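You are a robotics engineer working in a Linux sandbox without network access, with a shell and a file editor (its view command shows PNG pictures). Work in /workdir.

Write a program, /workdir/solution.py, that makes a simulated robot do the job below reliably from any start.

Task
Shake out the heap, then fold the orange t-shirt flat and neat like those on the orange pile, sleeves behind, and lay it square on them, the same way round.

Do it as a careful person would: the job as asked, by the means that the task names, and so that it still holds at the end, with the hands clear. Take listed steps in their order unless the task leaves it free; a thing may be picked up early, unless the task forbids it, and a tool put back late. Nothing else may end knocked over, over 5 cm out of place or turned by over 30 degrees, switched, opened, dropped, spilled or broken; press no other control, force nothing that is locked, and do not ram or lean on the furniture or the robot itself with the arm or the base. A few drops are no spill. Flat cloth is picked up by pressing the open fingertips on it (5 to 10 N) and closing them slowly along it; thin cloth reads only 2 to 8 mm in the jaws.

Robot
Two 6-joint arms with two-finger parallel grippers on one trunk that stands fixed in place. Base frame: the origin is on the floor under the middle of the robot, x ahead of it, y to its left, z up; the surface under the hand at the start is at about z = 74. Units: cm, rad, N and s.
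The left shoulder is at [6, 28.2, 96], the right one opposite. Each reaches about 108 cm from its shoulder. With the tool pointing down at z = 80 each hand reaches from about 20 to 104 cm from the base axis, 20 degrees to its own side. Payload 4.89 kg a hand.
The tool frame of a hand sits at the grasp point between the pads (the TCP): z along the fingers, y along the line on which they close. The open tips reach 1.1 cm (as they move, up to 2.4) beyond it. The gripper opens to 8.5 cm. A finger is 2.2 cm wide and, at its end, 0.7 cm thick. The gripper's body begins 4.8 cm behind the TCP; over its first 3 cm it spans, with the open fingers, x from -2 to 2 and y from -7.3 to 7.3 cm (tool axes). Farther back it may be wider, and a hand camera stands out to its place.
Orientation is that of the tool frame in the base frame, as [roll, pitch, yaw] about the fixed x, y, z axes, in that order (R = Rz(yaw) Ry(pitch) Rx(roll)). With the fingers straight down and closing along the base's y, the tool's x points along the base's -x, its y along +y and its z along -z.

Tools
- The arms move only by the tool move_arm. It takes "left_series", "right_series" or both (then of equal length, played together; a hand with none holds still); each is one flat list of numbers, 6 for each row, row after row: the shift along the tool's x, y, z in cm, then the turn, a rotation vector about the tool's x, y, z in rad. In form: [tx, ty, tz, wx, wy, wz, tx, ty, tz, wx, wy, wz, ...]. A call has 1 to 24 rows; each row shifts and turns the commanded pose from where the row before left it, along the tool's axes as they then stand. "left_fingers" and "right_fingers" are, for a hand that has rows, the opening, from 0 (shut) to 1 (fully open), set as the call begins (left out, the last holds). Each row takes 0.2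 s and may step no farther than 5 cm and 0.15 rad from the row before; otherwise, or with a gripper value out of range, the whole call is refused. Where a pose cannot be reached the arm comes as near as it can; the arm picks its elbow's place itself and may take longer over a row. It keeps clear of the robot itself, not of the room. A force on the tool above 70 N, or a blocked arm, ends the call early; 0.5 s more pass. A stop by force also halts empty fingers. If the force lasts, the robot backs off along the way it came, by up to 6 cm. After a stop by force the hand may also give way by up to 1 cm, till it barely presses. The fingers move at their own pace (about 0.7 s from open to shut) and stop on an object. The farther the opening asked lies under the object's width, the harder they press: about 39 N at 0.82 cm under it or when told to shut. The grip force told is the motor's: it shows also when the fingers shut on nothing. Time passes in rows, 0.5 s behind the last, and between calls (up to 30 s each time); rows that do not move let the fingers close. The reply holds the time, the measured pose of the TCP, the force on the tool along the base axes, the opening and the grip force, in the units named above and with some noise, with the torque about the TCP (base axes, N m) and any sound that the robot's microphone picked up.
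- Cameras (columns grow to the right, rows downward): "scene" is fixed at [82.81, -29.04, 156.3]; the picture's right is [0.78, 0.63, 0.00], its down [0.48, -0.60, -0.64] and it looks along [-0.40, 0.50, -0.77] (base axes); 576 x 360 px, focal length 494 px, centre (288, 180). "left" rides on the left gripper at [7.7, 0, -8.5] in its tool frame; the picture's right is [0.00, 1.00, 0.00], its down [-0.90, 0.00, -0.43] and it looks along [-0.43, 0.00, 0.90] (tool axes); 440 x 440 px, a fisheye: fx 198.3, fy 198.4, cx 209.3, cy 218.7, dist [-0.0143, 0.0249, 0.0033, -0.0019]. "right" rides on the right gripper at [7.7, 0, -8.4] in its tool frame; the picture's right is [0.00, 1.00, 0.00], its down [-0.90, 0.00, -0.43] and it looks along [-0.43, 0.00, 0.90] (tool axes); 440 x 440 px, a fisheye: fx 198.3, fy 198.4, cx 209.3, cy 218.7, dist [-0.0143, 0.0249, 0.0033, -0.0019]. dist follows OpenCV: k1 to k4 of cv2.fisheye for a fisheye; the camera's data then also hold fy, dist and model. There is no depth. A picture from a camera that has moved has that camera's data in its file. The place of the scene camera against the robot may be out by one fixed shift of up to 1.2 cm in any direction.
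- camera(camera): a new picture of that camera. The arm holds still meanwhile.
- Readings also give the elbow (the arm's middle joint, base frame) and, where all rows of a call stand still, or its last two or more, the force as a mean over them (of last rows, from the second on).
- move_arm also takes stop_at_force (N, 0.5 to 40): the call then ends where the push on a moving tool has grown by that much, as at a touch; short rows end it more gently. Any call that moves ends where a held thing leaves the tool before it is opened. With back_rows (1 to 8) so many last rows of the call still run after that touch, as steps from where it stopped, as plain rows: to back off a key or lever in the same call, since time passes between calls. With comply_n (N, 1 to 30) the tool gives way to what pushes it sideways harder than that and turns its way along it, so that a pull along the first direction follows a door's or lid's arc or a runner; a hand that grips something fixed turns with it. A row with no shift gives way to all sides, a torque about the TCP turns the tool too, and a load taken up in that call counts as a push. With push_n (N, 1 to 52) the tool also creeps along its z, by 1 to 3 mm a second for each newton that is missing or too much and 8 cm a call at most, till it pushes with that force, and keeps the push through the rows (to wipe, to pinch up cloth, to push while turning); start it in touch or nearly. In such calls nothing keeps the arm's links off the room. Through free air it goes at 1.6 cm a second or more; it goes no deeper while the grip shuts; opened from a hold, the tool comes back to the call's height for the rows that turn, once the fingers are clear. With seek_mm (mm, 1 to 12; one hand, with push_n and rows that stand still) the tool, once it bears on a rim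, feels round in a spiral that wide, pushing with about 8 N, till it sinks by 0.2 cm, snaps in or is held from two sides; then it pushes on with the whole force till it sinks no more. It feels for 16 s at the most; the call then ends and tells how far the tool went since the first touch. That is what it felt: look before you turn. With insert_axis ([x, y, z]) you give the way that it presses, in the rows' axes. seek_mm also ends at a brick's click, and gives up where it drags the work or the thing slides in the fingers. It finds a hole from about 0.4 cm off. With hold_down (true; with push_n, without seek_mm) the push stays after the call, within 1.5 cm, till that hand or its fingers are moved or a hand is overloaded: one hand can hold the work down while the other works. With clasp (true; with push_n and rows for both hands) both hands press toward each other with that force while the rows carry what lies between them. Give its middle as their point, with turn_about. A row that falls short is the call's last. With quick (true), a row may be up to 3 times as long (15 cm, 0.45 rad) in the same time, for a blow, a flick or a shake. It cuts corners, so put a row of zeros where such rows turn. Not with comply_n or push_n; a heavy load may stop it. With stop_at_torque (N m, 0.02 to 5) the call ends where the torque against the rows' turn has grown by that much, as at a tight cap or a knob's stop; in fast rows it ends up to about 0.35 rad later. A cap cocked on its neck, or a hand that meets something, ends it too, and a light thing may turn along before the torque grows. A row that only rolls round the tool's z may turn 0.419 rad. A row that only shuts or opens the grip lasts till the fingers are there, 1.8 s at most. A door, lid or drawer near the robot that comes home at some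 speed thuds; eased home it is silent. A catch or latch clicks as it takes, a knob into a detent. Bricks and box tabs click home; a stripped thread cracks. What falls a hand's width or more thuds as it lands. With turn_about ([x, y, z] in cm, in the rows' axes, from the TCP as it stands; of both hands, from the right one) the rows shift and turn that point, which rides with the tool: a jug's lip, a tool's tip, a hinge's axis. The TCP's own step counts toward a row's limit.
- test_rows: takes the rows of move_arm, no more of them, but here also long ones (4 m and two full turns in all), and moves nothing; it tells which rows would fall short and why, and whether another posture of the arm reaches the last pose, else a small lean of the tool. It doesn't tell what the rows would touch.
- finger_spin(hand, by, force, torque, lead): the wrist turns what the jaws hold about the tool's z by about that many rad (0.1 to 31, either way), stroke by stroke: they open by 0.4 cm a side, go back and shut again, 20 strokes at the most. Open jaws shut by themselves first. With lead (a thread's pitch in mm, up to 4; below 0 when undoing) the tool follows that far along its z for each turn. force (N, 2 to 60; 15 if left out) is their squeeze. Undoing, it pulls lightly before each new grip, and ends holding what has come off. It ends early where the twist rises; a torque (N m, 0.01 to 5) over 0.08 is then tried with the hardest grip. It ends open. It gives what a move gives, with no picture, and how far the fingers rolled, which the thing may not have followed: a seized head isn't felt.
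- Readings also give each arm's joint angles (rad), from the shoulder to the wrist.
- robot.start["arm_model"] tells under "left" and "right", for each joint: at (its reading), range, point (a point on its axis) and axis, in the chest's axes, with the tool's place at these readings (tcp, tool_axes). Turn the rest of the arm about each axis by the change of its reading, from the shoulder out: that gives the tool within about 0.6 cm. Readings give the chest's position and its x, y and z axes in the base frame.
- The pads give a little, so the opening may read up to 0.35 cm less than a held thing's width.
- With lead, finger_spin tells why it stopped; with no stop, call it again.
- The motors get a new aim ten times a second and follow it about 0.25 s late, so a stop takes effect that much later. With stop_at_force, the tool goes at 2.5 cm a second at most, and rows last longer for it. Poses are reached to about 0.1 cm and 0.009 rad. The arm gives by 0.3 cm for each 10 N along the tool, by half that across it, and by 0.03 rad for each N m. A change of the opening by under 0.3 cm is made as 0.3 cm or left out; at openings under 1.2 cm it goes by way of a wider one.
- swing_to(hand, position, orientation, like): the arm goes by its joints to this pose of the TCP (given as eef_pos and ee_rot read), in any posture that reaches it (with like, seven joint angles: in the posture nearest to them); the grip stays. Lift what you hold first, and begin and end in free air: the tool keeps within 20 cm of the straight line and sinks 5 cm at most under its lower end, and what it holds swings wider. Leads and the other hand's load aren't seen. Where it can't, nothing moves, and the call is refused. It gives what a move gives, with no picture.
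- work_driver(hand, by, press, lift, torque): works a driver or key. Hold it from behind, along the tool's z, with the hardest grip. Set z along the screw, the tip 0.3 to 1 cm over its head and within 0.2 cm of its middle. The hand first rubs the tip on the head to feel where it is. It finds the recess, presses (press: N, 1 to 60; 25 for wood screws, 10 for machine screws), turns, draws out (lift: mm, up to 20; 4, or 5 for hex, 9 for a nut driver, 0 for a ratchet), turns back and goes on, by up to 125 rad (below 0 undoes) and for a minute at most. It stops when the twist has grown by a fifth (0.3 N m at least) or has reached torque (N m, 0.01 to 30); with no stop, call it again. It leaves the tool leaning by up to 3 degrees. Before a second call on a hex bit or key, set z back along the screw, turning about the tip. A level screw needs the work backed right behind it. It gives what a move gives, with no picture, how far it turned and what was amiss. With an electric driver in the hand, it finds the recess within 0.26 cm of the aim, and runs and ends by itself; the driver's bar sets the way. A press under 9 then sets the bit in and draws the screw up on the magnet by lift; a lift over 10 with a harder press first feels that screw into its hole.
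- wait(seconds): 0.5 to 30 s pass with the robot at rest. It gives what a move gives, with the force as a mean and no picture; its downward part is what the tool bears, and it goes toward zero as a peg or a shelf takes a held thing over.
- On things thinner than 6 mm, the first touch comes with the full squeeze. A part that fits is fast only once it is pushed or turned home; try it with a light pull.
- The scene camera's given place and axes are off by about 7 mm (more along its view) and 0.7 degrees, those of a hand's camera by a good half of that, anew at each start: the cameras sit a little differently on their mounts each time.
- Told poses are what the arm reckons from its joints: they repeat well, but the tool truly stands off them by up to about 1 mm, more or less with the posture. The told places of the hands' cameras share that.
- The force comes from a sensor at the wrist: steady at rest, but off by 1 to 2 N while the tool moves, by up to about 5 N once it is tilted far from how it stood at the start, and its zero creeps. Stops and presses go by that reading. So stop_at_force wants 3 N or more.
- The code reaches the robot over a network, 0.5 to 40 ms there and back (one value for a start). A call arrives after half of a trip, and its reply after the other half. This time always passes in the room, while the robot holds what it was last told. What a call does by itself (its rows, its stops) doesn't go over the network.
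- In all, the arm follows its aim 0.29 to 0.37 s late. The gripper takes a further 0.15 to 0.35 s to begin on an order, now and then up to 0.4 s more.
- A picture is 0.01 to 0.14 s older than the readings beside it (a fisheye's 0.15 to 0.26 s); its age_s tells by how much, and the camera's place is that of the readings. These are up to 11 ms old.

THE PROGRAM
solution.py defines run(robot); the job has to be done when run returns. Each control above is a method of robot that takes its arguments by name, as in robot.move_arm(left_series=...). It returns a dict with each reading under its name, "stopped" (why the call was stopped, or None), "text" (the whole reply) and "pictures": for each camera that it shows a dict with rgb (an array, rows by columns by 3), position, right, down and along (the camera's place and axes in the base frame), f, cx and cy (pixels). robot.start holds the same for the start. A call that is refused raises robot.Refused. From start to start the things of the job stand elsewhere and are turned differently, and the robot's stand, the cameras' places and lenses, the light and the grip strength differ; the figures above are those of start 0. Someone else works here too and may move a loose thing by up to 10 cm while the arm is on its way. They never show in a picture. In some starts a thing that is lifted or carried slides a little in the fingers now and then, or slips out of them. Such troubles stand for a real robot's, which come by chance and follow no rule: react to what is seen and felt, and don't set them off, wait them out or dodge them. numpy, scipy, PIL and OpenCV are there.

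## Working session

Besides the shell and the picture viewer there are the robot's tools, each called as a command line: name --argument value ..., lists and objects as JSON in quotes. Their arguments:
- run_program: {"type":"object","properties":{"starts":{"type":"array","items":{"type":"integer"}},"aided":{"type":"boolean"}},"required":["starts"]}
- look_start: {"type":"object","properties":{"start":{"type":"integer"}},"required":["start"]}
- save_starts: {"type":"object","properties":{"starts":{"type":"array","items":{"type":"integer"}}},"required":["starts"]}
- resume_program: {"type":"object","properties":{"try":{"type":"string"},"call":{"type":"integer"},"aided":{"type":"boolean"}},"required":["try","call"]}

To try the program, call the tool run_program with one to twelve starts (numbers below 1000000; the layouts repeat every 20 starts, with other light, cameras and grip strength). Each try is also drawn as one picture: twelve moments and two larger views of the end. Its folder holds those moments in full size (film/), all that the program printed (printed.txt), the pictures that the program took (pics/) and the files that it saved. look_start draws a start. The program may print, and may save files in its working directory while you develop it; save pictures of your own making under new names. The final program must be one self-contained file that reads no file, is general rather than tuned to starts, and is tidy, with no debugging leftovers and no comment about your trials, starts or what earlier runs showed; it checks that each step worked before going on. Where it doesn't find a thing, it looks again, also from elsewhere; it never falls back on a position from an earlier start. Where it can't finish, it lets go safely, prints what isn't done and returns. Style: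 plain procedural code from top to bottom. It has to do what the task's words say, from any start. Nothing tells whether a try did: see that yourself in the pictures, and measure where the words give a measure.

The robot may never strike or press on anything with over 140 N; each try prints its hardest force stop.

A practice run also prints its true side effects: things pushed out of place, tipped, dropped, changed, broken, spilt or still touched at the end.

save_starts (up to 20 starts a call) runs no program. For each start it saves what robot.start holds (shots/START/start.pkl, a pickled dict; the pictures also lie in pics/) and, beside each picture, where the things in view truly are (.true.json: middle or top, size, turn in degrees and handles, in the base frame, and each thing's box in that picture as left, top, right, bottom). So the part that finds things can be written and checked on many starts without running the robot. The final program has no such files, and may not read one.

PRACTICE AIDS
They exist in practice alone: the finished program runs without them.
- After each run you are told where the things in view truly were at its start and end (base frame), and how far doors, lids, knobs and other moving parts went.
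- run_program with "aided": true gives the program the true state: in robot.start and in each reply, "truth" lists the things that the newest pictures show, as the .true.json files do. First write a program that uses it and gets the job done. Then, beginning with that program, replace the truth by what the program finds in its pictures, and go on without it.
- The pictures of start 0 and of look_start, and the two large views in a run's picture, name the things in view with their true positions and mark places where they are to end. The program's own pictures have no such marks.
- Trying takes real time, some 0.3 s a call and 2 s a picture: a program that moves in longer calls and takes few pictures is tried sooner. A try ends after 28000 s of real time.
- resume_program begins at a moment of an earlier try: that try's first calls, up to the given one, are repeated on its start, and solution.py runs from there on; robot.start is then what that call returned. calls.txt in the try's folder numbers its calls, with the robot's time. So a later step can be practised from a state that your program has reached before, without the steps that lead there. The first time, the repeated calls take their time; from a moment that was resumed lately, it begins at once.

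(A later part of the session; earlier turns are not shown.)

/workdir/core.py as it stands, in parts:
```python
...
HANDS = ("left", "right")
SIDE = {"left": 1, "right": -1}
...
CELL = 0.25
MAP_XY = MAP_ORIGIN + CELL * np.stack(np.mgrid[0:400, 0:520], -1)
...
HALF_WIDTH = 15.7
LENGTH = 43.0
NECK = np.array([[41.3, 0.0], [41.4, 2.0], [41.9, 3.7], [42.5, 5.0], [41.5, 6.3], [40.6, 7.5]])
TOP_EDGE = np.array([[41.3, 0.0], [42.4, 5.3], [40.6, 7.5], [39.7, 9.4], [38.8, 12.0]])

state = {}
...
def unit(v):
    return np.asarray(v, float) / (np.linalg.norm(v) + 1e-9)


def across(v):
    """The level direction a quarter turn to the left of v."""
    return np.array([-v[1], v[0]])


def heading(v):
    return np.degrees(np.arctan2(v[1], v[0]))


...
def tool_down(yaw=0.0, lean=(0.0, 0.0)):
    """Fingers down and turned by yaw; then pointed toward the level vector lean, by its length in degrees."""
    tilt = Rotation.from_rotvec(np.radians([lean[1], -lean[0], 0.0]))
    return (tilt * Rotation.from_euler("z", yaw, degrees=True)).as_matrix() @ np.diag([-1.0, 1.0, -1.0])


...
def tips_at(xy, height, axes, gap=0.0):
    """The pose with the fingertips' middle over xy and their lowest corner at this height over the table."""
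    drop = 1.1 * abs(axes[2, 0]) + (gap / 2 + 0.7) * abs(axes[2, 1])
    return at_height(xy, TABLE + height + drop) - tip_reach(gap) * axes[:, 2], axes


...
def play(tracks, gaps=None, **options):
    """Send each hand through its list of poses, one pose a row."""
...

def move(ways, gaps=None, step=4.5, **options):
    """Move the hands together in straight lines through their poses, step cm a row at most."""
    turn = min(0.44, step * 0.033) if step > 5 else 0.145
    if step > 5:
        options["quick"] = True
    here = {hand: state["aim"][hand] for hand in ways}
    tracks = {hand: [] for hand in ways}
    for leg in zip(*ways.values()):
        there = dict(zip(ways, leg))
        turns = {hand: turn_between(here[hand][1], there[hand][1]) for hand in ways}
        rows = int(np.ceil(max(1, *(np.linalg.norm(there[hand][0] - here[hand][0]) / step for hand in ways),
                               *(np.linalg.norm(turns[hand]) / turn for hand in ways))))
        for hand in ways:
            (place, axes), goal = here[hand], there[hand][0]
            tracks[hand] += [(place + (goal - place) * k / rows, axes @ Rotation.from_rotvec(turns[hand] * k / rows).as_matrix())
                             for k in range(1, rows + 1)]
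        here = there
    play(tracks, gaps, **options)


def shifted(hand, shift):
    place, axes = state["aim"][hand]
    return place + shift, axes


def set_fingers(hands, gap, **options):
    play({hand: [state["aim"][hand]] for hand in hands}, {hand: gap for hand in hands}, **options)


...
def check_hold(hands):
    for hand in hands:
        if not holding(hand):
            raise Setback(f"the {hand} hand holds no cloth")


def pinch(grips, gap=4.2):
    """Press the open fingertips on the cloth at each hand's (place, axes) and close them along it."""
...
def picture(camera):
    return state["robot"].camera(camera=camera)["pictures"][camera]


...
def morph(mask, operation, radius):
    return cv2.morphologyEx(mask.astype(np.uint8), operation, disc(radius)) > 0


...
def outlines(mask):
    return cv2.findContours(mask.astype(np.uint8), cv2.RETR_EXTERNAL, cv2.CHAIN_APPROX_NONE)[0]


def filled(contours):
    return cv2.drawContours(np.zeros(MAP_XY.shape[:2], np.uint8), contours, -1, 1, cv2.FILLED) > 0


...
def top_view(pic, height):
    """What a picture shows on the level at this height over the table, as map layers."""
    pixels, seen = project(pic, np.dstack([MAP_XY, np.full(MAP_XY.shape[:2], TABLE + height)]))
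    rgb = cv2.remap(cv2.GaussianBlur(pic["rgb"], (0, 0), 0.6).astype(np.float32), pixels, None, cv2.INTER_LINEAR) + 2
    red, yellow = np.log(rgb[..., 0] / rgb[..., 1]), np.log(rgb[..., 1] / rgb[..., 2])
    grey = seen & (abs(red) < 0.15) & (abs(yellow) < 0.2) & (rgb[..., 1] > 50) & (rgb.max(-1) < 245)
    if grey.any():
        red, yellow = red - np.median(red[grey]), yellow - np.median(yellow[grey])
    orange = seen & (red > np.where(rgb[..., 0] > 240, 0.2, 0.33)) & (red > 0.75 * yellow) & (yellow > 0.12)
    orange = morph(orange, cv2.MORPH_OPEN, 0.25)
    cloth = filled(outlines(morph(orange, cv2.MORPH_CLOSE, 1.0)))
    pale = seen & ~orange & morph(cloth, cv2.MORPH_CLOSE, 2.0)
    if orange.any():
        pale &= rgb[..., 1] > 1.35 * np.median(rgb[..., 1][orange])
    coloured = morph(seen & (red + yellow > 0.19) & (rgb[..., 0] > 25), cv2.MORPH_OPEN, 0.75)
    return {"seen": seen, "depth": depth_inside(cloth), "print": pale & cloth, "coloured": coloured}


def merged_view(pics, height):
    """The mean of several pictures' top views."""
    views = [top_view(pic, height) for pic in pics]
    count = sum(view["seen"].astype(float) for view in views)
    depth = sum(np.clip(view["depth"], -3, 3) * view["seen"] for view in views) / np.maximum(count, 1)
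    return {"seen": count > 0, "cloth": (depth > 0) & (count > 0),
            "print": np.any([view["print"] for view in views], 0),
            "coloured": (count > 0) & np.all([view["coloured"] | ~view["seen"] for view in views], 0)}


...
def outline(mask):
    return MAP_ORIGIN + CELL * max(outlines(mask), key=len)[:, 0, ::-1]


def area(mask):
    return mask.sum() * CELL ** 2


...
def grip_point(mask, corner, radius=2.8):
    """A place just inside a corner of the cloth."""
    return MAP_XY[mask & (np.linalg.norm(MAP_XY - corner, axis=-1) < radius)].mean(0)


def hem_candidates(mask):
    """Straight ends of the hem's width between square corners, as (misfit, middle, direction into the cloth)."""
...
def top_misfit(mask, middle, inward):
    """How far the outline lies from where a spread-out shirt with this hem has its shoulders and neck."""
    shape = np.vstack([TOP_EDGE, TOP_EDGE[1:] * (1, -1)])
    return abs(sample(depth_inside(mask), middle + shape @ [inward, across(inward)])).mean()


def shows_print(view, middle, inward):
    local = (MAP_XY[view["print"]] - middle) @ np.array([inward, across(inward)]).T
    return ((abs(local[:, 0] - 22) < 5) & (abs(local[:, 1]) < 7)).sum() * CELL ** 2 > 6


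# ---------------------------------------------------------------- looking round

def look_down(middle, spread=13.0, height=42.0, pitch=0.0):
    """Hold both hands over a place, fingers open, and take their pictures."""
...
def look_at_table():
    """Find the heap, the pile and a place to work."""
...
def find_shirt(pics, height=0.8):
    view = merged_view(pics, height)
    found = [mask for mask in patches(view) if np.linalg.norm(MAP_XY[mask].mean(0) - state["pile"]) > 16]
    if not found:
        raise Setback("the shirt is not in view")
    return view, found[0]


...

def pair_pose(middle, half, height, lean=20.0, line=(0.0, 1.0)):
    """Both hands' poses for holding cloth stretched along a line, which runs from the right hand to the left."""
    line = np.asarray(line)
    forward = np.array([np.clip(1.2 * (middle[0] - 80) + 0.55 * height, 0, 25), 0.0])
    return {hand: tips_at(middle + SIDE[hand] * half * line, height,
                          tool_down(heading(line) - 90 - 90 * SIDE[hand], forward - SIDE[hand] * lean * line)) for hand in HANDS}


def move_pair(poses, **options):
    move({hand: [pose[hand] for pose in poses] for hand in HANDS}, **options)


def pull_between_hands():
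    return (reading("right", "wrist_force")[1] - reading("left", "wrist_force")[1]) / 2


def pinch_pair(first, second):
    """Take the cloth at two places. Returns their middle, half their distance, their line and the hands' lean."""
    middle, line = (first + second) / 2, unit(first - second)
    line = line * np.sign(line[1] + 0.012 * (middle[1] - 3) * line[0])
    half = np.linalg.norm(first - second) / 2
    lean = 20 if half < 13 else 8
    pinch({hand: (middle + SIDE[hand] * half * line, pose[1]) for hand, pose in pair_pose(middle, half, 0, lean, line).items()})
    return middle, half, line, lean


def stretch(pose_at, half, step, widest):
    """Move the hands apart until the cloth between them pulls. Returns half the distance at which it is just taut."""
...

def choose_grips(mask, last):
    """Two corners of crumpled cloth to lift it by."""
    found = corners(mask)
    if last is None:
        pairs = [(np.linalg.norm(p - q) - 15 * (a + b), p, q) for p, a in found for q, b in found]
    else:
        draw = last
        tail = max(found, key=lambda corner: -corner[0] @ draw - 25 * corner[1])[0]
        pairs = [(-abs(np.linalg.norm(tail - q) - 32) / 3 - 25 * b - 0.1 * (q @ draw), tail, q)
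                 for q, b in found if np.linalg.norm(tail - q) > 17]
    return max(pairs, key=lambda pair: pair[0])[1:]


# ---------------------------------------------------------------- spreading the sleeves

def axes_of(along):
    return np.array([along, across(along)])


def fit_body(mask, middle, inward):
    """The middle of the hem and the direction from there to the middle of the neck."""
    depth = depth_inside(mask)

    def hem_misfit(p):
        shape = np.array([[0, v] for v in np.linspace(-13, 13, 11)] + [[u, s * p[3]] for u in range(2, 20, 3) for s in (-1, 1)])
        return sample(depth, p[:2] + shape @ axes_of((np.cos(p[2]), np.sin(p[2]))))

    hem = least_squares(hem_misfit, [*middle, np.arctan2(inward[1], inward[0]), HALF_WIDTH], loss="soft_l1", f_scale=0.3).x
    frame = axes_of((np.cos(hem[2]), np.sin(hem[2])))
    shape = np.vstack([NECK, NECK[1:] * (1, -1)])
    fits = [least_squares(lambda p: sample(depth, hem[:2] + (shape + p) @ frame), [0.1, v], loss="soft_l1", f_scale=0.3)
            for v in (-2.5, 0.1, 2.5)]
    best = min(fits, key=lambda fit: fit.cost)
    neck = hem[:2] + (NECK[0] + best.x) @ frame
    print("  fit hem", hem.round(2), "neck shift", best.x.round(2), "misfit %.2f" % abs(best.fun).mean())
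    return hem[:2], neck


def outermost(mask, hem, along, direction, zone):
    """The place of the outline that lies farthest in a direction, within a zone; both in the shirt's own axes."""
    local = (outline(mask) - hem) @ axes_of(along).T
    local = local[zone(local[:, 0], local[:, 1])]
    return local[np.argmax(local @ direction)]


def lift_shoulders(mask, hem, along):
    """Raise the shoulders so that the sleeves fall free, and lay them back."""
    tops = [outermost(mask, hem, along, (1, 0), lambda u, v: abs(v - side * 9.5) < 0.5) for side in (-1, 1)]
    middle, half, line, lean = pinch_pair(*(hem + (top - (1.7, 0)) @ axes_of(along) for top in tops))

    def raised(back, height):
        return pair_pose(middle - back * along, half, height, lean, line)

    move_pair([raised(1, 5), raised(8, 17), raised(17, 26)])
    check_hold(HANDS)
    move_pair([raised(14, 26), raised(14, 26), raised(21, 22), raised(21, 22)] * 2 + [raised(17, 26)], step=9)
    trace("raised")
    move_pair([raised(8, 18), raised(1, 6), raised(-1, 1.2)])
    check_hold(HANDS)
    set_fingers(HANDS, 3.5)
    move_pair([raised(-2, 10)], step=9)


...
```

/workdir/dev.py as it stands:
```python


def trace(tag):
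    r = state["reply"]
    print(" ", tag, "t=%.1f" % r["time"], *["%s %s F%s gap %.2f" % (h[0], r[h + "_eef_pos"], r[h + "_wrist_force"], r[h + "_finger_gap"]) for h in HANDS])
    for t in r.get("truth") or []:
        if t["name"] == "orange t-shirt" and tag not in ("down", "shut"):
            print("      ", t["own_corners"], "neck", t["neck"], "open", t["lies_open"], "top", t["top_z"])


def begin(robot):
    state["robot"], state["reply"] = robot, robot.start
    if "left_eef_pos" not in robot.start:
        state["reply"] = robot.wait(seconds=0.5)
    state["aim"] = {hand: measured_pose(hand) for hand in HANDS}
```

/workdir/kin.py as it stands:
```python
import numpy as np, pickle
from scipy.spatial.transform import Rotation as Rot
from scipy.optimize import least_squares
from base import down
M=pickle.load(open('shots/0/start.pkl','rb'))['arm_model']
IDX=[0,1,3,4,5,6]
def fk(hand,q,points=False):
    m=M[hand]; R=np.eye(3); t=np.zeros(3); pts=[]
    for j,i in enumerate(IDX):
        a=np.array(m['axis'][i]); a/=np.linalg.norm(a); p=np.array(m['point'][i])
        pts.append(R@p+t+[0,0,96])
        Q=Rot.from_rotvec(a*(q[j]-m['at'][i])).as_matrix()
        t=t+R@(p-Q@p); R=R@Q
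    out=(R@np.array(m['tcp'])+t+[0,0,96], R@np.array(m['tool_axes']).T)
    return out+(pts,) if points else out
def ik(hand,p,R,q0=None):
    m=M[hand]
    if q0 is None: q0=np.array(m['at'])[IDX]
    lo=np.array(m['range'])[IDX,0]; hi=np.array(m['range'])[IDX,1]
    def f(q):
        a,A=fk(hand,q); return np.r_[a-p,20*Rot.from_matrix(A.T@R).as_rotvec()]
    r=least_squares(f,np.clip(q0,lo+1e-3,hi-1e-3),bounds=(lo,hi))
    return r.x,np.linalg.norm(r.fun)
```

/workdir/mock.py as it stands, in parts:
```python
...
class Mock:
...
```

View /workdir/viz/t.png

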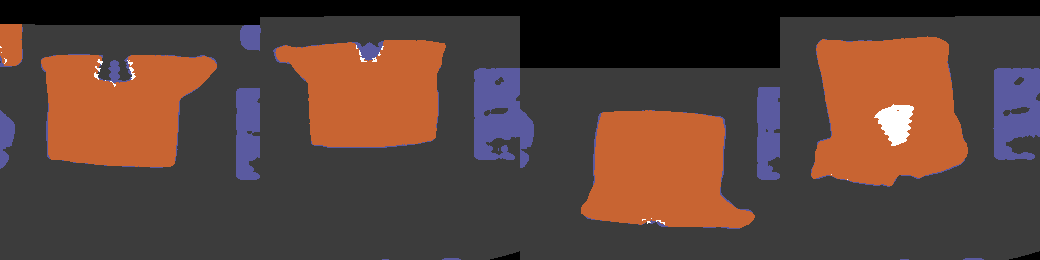

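```bash
cd /workdir && python3 - <<'EOF'
s=open('core.py').read()
s=s.replace('''    pale = seen & ~orange & morph(cloth, cv2.MORPH_CLOSE, 2.0)
''','''    pale = seen & ~orange
''')
s=s.replace('''"print": pale & cloth,''','''"pale": pale,''')
s=s.replace('''            "print": np.any([view["print"] for view in views], 0),
''','''            "pale": np.any([view["pale"] for view in views], 0),
''')
a=s.index('def shows_print'); b=s.index('# ---------------------------------------------------------------- looking round')
s=s[:a]+'''def hull_of(mask):
    return filled([cv2.convexHull(max(outlines(mask), key=len))])


def print_of(view, mask):
    return view["pale"] & morph(hull_of(mask), cv2.MORPH_ERODE, 1.0)


def face_up(view, mask, middle, inward):
    """Whether the print shows where a shirt with this hem has it."""
    local = (MAP_XY[print_of(view, mask)] - middle) @ axes_of(inward).T
    shown = ((abs(local[:, 0] - 22) < 5) & (abs(local[:, 1]) < 7)).sum() * CELL ** 2
    print("  print", shown)
    return shown > 22


'''+s[b:]
s=s.replace('''def heading(v):''','''def axes_of(along):
    return np.array([along, across(along)])


def heading(v):''')
a=s.index('def pair_pose'); b=s.index('def move_pair')
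s=s[:a]+'''def pair_pose(middle, half, height, lean=20.0, line=(0.0, 1.0)):
    """Both hands' poses for holding cloth stretched along a line, which runs from the right hand to the left."""
    line = np.asarray(line)
    poses = {}
    for hand in HANDS:
        xy = middle + SIDE[hand] * half * line
        forward = np.array([np.clip(1.2 * (xy[0] - 74) + 0.45 * height, 0, 25), 0.0])
        poses[hand] = tips_at(xy, height, tool_down(heading(line) - 90 - 90 * SIDE[hand], forward - SIDE[hand] * lean * line))
    return poses


'''+s[b:]
a=s.index('def pinch_pair'); b=s.index('def choose_grips')
s=s[:a]+'''def stretch(middle, half, height):
    """Move the hands apart until the cloth between them pulls. Returns half the distance at which it is just taut."""
    slack, pull = pull_between_hands(), 0.0
    while half < 27 and pull < 1.8:
        half += 1.7
        move_pair([pair_pose(middle, half, height, 35)])
        pull = pull_between_hands() - slack
        print("  half %.1f pull %.1f" % (half, pull))
    check_hold(HANDS)
    return half - np.clip((pull - 1.0) / 2.5, 0.0, 1.7)


def hang_up(left, right, hang, height):
    """Lift the cloth by two places, stretch it across the robot's front and shake it. Returns half the hands' distance."""
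    middle, line, half = (left + right) / 2, unit(left - right), np.linalg.norm(left - right) / 2
    lean = 20 if half < 13 else 8
    pinch({hand: (xy, pair_pose(middle, half, 0, lean, line)[hand][1]) for hand, xy in zip(HANDS, (left, right))})
    rising = [pair_pose(middle, half, 4, lean, line)]
    half = max(half - 1.0, 7.0)
    for part in np.linspace(0, 1, 7)[1:]:
        angle = np.radians(90 + min(1, 1.3 * (1 - part)) * ((heading(line) + 90) % 360 - 180))
        rising.append(pair_pose(middle + (hang - middle) * part, half, 4 + (height - 4) * min(1, 1.25 * part),
                                lean + (35 - lean) * part, (np.cos(angle), np.sin(angle))))
    move_pair(rising, step=6)
    check_hold(HANDS)
    trace("lifted")
    half = stretch(hang, half, height)
    flicks = [pair_pose(hang + (x, 0), half - 0.4, height + z, 35) for x, z in ((3, 7), (3, 7), (-3, -4), (-3, -4))]
    move_pair(flicks * 2 + [pair_pose(hang, half, height, 35)], step=14.5)
    check_hold(HANDS)
    trace("shaken")
    return half


def let_go(middle, half, draw):
    check_hold(HANDS)
    set_fingers(HANDS, 3.5)
    move_pair([pair_pose(middle + (1.5 * draw, 0), half + 1, 10, 10)], step=9)


def shake_and_lay(first, second, body=None, turn_over=False):
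    """Shake the cloth out by two places and draw it over the table. Returns the direction in which the hands drew.

    body is the direction in which the cloth lies from the two places; with it, the same face comes up again
    unless turn_over is set.
    """
    middle, line = (first + second) / 2, unit(first - second)
    left, right = (first, second) if line[1] + 0.012 * (middle[1] - 3) * line[0] > 0 else (second, first)
    draw = 1.0 if body is None else np.sign(body @ across(left - right)) * (-1 if turn_over else 1)
    work, ahead = state["work"], np.array([draw, 0.0])
    half = hang_up(left, right, work - 6 * ahead, 50)
    move_pair([pair_pose(work + x * ahead, half, height, lean)
               for x, height, lean in ((-23, 47, 30), (-18, 39, 28), (17, 5, 15), (21, 1.2, 10))])
    let_go(work + 21 * ahead, half, draw)
    return ahead


'''+s[b:]
a=s.index('# ---------------------------------------------------------------- spreading the sleeves'); b=s.index('def fit_body')
s=s[:a]+'# ---------------------------------------------------------------- folding\n\n'+s[b:]
a=s.index('def lift_shoulders')
s=s[:a]+'''def fold_sides(mask, hem, neck, turn_height, back):
    """Hang the shirt from one fold line, so that this side falls behind, and lay it down over its other side."""
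    along, work = unit(neck - hem), state["work"]
    side = np.sign(across(along)[1]) * (1 if (hem + neck)[1] < 12 else -1)
    top = outermost(mask, hem, along, (1, 0), lambda u, v: abs(v - side * FOLD_LINE) < 0.5)[0]
    grips = sorted(hem + np.array([[1.6, side * FOLD_LINE], [top - 1.6, side * FOLD_LINE]]) @ axes_of(along), key=lambda xy: xy[0])
    left, right = grips[::-1] if side * across(along)[1] > 0 else grips
    print("  grips", left, right, "top", top)
    half = hang_up(left, right, work - (8, 0), 40)
    turn = work + (9, 0)
    move_pair([pair_pose(turn - (37 - turn_height, 0), half, 35, 25), pair_pose(turn, half, turn_height, 20)], step=3)
    trace("turn")
    [picture(h) for h in HANDS + ("scene",)]
    move_pair([pair_pose(turn - (back - 2, 0), half, 3.5, 12), pair_pose(turn - (back, 0), half, 1.5, 10)], step=2.5)
    let_go(turn - (back, 0), half, -1)
'''
s=s.replace('''LENGTH = 43.0
''','''LENGTH = 43.0
FOLD_LINE = 9.2
''')
open('core.py','w').write(s)
EOF
cat > m3.py <<'EOF'


def spread_out(pics):
    last = None
    for attempt in range(5):
        view, mask = find_shirt(pics)
        hems = hem_candidates(mask)
        print("LOOK area %.0f" % area(mask), [round(float(h[0]), 2) for h in hems[:3]])
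        trace("look")
        try:
            if hems and hems[0][0] < 1.0:
                _, middle, inward, p, q = hems[0]
                face = face_up(view, mask, middle, inward)
                top = top_misfit(mask, middle, inward)
                print("HEM", middle, inward, face, top)
                if top < 1.5 and face and abs(inward[0]) > 0.9:
                    return mask, *fit_body(mask, middle, inward)
                last = shake_and_lay(grip_point(mask, p), grip_point(mask, q), inward, not face)
            else:
                p, q = choose_grips(mask, last)
                print("GRIPS", p, q)
                last = shake_and_lay(grip_point(mask, p), grip_point(mask, q))
        except Setback as e:
            print("SETBACK", e)
            set_fingers(HANDS, 4)
            move({h: [shifted(h, (0, 0, 8))] for h in HANDS})
            last = None
        pics = look_down(state["work"])


def run(robot):
    begin(robot)
    variant = [(17, 20), (15, 20), (19, 21), (17, 23)][int(round(robot.start["pictures"]["scene"]["position"][2])) % 4]
    pics = look_at_table()
    print("pile", state["pile"], "work", state["work"], "variant", variant)
    fold_sides(*spread_out(pics), *variant)
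    view, mask = find_shirt(look_down(state["work"]), 1.5)
    print("STRIP", cv2.minAreaRect(outline(mask).astype(np.float32)), variant)
    trace("end")
EOF
cat core.py dev.py m3.py > solution.py
cat > t3.py <<'EOF'
import solution as S, numpy as np
from mock import Mock
S.trace=lambda t:0
for work in ((55,8),(60,14),(57,-2),(60,2)):
  for d in (1,-1):
    work=np.array(work,float)
    r=Mock([],15); S.begin(r); S.state['work']=work
    print(work,d)
    S.shake_and_lay(work+(-20*d,14.5),work+(-20*d,-14.5),np.array((d,0)))
    r.taut=19; S.picture=lambda c:0
    S.look_down(work)
    L=(S.MAP_XY-work)*(-d,1); mask=(abs(L[...,1])<15.7)&(L[...,0]>-22)&(L[...,0]<17.7)
    print(' fold',r.n)
    S.fold_sides(mask,work+(22*d,0),work-(19*d,0),17,20)
    S.look_down(work)
EOF
python3 t3.py 2>&1 | grep -v half
```

```text
[55.  8.] 1
 fold 11
  grips [39.1 -1.2] [75.4 -1.2] top 39.49999999903659
[55.  8.] -1
 fold 11
  grips [34.6 -1.2] [70.9 -1.2] top 39.49999999903659
[60. 14.] 1
 fold 11
  grips [44.1  4.8] [80.4  4.8] top 39.49999999903659
[60. 14.] -1
 fold 11
  grips [39.6  4.8] [75.9  4.8] top 39.49999999903659
UNREACHABLE call 12 right [(9, [75.0, 4.0, 92.0], np.float64(4.1)), (10, [76.0, 5.0, 89.0], np.float64(9.4))] 2
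UNREACHABLE call 13 right [(0, [76.0, 5.0, 86.0], np.float64(9.4)), (1, [76.0, 5.0, 82.0], np.float64(9.4))] 4
UNREACHABLE call 14 right [(0, [76.0, 5.0, 77.0], np.float64(9.4))] 1
UNREACHABLE call 15 right [(0, [76.0, 5.0, 80.0], np.float64(9.5)), (1, [75.0, 6.0, 84.0], np.float64(9.6))] 13
UNREACHABLE call 16 right [(0, [52.0, -6.0, 117.0], np.float64(5.3))] 1
UNREACHABLE call 17 right [(0, [55.0, -5.0, 124.0], np.float64(7.9)), (1, [55.0, -5.0, 124.0], np.float64(7.9))] 9
UNREACHABLE call 18 right [(0, [51.0, -5.0, 114.0], np.float64(4.9)), (1, [49.0, -5.0, 112.0], np.float64(4.6))] 11
UNREACHABLE call 19 right [(0, [67.0, -5.0, 92.0], np.float64(2.8)), (1, [65.0, -5.0, 91.0], np.float64(2.0))] 4
UNREACHABLE call 22 right [(0, [52.0, -4.0, 92.0], np.float64(0.7)), (1, [56.0, -3.0, 98.0], np.float64(3.7))] 5
UNREACHABLE call 23 right [(0, [69.0, 1.0, 116.0], np.float64(16.7))] 1
[57. -2.] 1
 fold 11
  grips [77.4  7.2] [41.1  7.2] top 39.49999999903659
[57. -2.] -1
 fold 11
  grips [72.9  7.2] [36.6  7.2] top 39.49999999903659
[60.  2.] 1
 fold 11
  grips [80.4 11.2] [44.1 11.2] top 39.49999999903659
[60.  2.] -1
 fold 11
  grips [75.9 11.2] [39.6 11.2] top 39.49999999903659
UNREACHABLE call 12 left [(9, [75.0, 12.0, 92.0], np.float64(0.6)), (10, [76.0, 11.0, 89.0], np.float64(5.9))] 2
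UNREACHABLE call 13 left [(0, [76.0, 11.0, 86.0], np.float64(5.9)), (1, [76.0, 11.0, 82.0], np.float64(5.9))] 4
UNREACHABLE call 14 left [(0, [76.0, 11.0, 77.0], np.float64(5.9))] 1
UNREACHABLE call 15 left [(0, [76.0, 11.0, 80.0], np.float64(5.9)), (1, [75.0, 10.0, 84.0], np.float64(6.1))] 13
UNREACHABLE call 16 left [(0, [52.0, 22.0, 117.0], np.float64(18.1))] 1
UNREACHABLE call 17 left [(0, [55.0, 21.0, 124.0], np.float64(18.4)), (1, [55.0, 21.0, 124.0], np.float64(18.4))] 9
UNREACHABLE call 18 left [(0, [51.0, 21.0, 114.0], np.float64(19.6)), (1, [49.0, 21.0, 112.0], np.float64(20.8))] 11
UNREACHABLE call 19 left [(0, [67.0, 21.0, 92.0], np.float64(23.8)), (1, [65.0, 21.0, 91.0], np.float64(24.0))] 11
UNREACHABLE call 20 left [(0, [49.0, 20.0, 78.0], np.float64(24.8))] 1
UNREACHABLE call 21 left [(0, [48.0, 21.0, 87.0], np.float64(22.3))] 1
UNREACHABLE call 22 left [(0, [52.0, 20.0, 92.0], np.float64(9.6)), (1, [56.0, 19.0, 98.0], np.float64(2.6))] 5
UNREACHABLE call 23 left [(0, [69.0, 15.0, 116.0], np.float64(14.1))] 1
```

```bash
cd /workdir && python3 - <<'EOF'
s=open('core.py').read()
a=s.index('def move(ways'); b=s.index('def shifted')
s=s[:a]+'''def pose_numbers(hand, pose):
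    """A pose as place, yaw and lean, with the yaw in the range that this hand's wrist covers."""
    place, axes = pose
    lean = unit(axes[:2, 2]) * np.degrees(np.arccos(np.clip(-axes[2, 2], -1, 1)))
    yaw = heading(-(axes @ tool_down(0, lean).T @ tool_down() if False else tool_down() @ tool_down(0, lean).T @ axes)[:2, 0])
    return np.array([*place, (yaw + 35 * SIDE[hand] + 180) % 360 - 180 - 35 * SIDE[hand], *lean])


def move(ways, gaps=None, step=4.5, **options):
    """Move the hands together in straight lines through their poses, step cm a row at most."""
    turn = min(24, 2.2 * step) if step > 5 else 8
    if step > 5:
        options["quick"] = True
    stops = {hand: [pose_numbers(hand, pose) for pose in [state["aim"][hand], *way]] for hand, way in ways.items()}
    legs = np.diff(list(stops.values()), axis=1)
    sizes = np.maximum(np.linalg.norm(legs[..., :3], axis=-1) / step, np.linalg.norm(legs[..., 3:], axis=-1) / turn)
    counts = np.maximum(np.ceil(sizes.max(0)), 1).astype(int)
    play({hand: [(row[:3], tool_down(row[3], row[4:])) for start, end, count in zip(stop, stop[1:], counts)
                 for row in np.linspace(start, end, count + 1)[1:]] for hand, stop in stops.items()}, gaps, **options)


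'''+s[b:]
s=s.replace("yaw = heading(-(axes @ tool_down(0, lean).T @ tool_down() if False else tool_down() @ tool_down(0, lean).T @ axes)[:2, 0])","yaw = heading(-(tool_down() @ tool_down(0, lean).T @ axes)[:2, 0])")
open('core.py','w').write(s)
EOF
cat core.py dev.py m3.py > solution.py; python3 -c "
from solution import *
for y,l in ((30,(10,20)),(-170,(60,-5)),(120,(0,0)),(170,(0,80))): print(pose_numbers('left',(np.zeros(3),tool_down(y,l))).round(2))
"; python3 t3.py 2>&1 | grep -v half
```

```text
[ 0.  0.  0. 30. 10. 20.]
[   0.    0.    0. -170.   60.   -5.]
[  0.   0.   0. 120.   0.   0.]
[   0.    0.    0. -190.    0.   80.]
[55.  8.] 1
 fold 11
  grips [39.1 -1.2] [75.4 -1.2] top 39.49999999903659
[55.  8.] -1
 fold 11
  grips [34.6 -1.2] [70.9 -1.2] top 39.49999999903659
[60. 14.] 1
 fold 11
  grips [44.1  4.8] [80.4  4.8] top 39.49999999903659
[60. 14.] -1
 fold 11
  grips [39.6  4.8] [75.9  4.8] top 39.49999999903659
[57. -2.] 1
 fold 11
  grips [77.4  7.2] [41.1  7.2] top 39.49999999903659
[57. -2.] -1
 fold 11
  grips [72.9  7.2] [36.6  7.2] top 39.49999999903659
[60.  2.] 1
 fold 11
  grips [80.4 11.2] [44.1 11.2] top 39.49999999903659
[60.  2.] -1
 fold 11
  grips [75.9 11.2] [39.6 11.2] top 39.49999999903659
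```

```bash
cd /workdir && python3 - <<'EOF'
s=open('core.py').read()
s=s.replace('''    sizes = np.maximum(np.linalg.norm(legs[..., :3], axis=-1) / step, np.linalg.norm(legs[..., 3:], axis=-1) / turn)
''','''    swing = np.linalg.norm(legs[..., 4:], axis=-1)
    sizes = np.maximum(np.linalg.norm(legs[..., :3], axis=-1) / step, np.hypot(abs(legs[..., 3]) + 0.6 * swing, swing) / turn)
''')
open('core.py','w').write(s)
EOF
cat core.py dev.py m3.py > solution.py; python3 t3.py 2>&1 | grep -c UNR; python3 -c "
import pickle
print([(i,int(round(pickle.load(open(f'shots/{i}/start.pkl','rb'))['pictures']['scene']['position'][2]))%4) for i in range(20)])"
```

```text
0
[(0, 0), (1, 0), (2, 3), (3, 0), (4, 2), (5, 2), (6, 0), (7, 0), (8, 1), (9, 0), (10, 0), (11, 3), (12, 1), (13, 1), (14, 2), (15, 0), (16, 3), (17, 0), (18, 3), (19, 3)]
```

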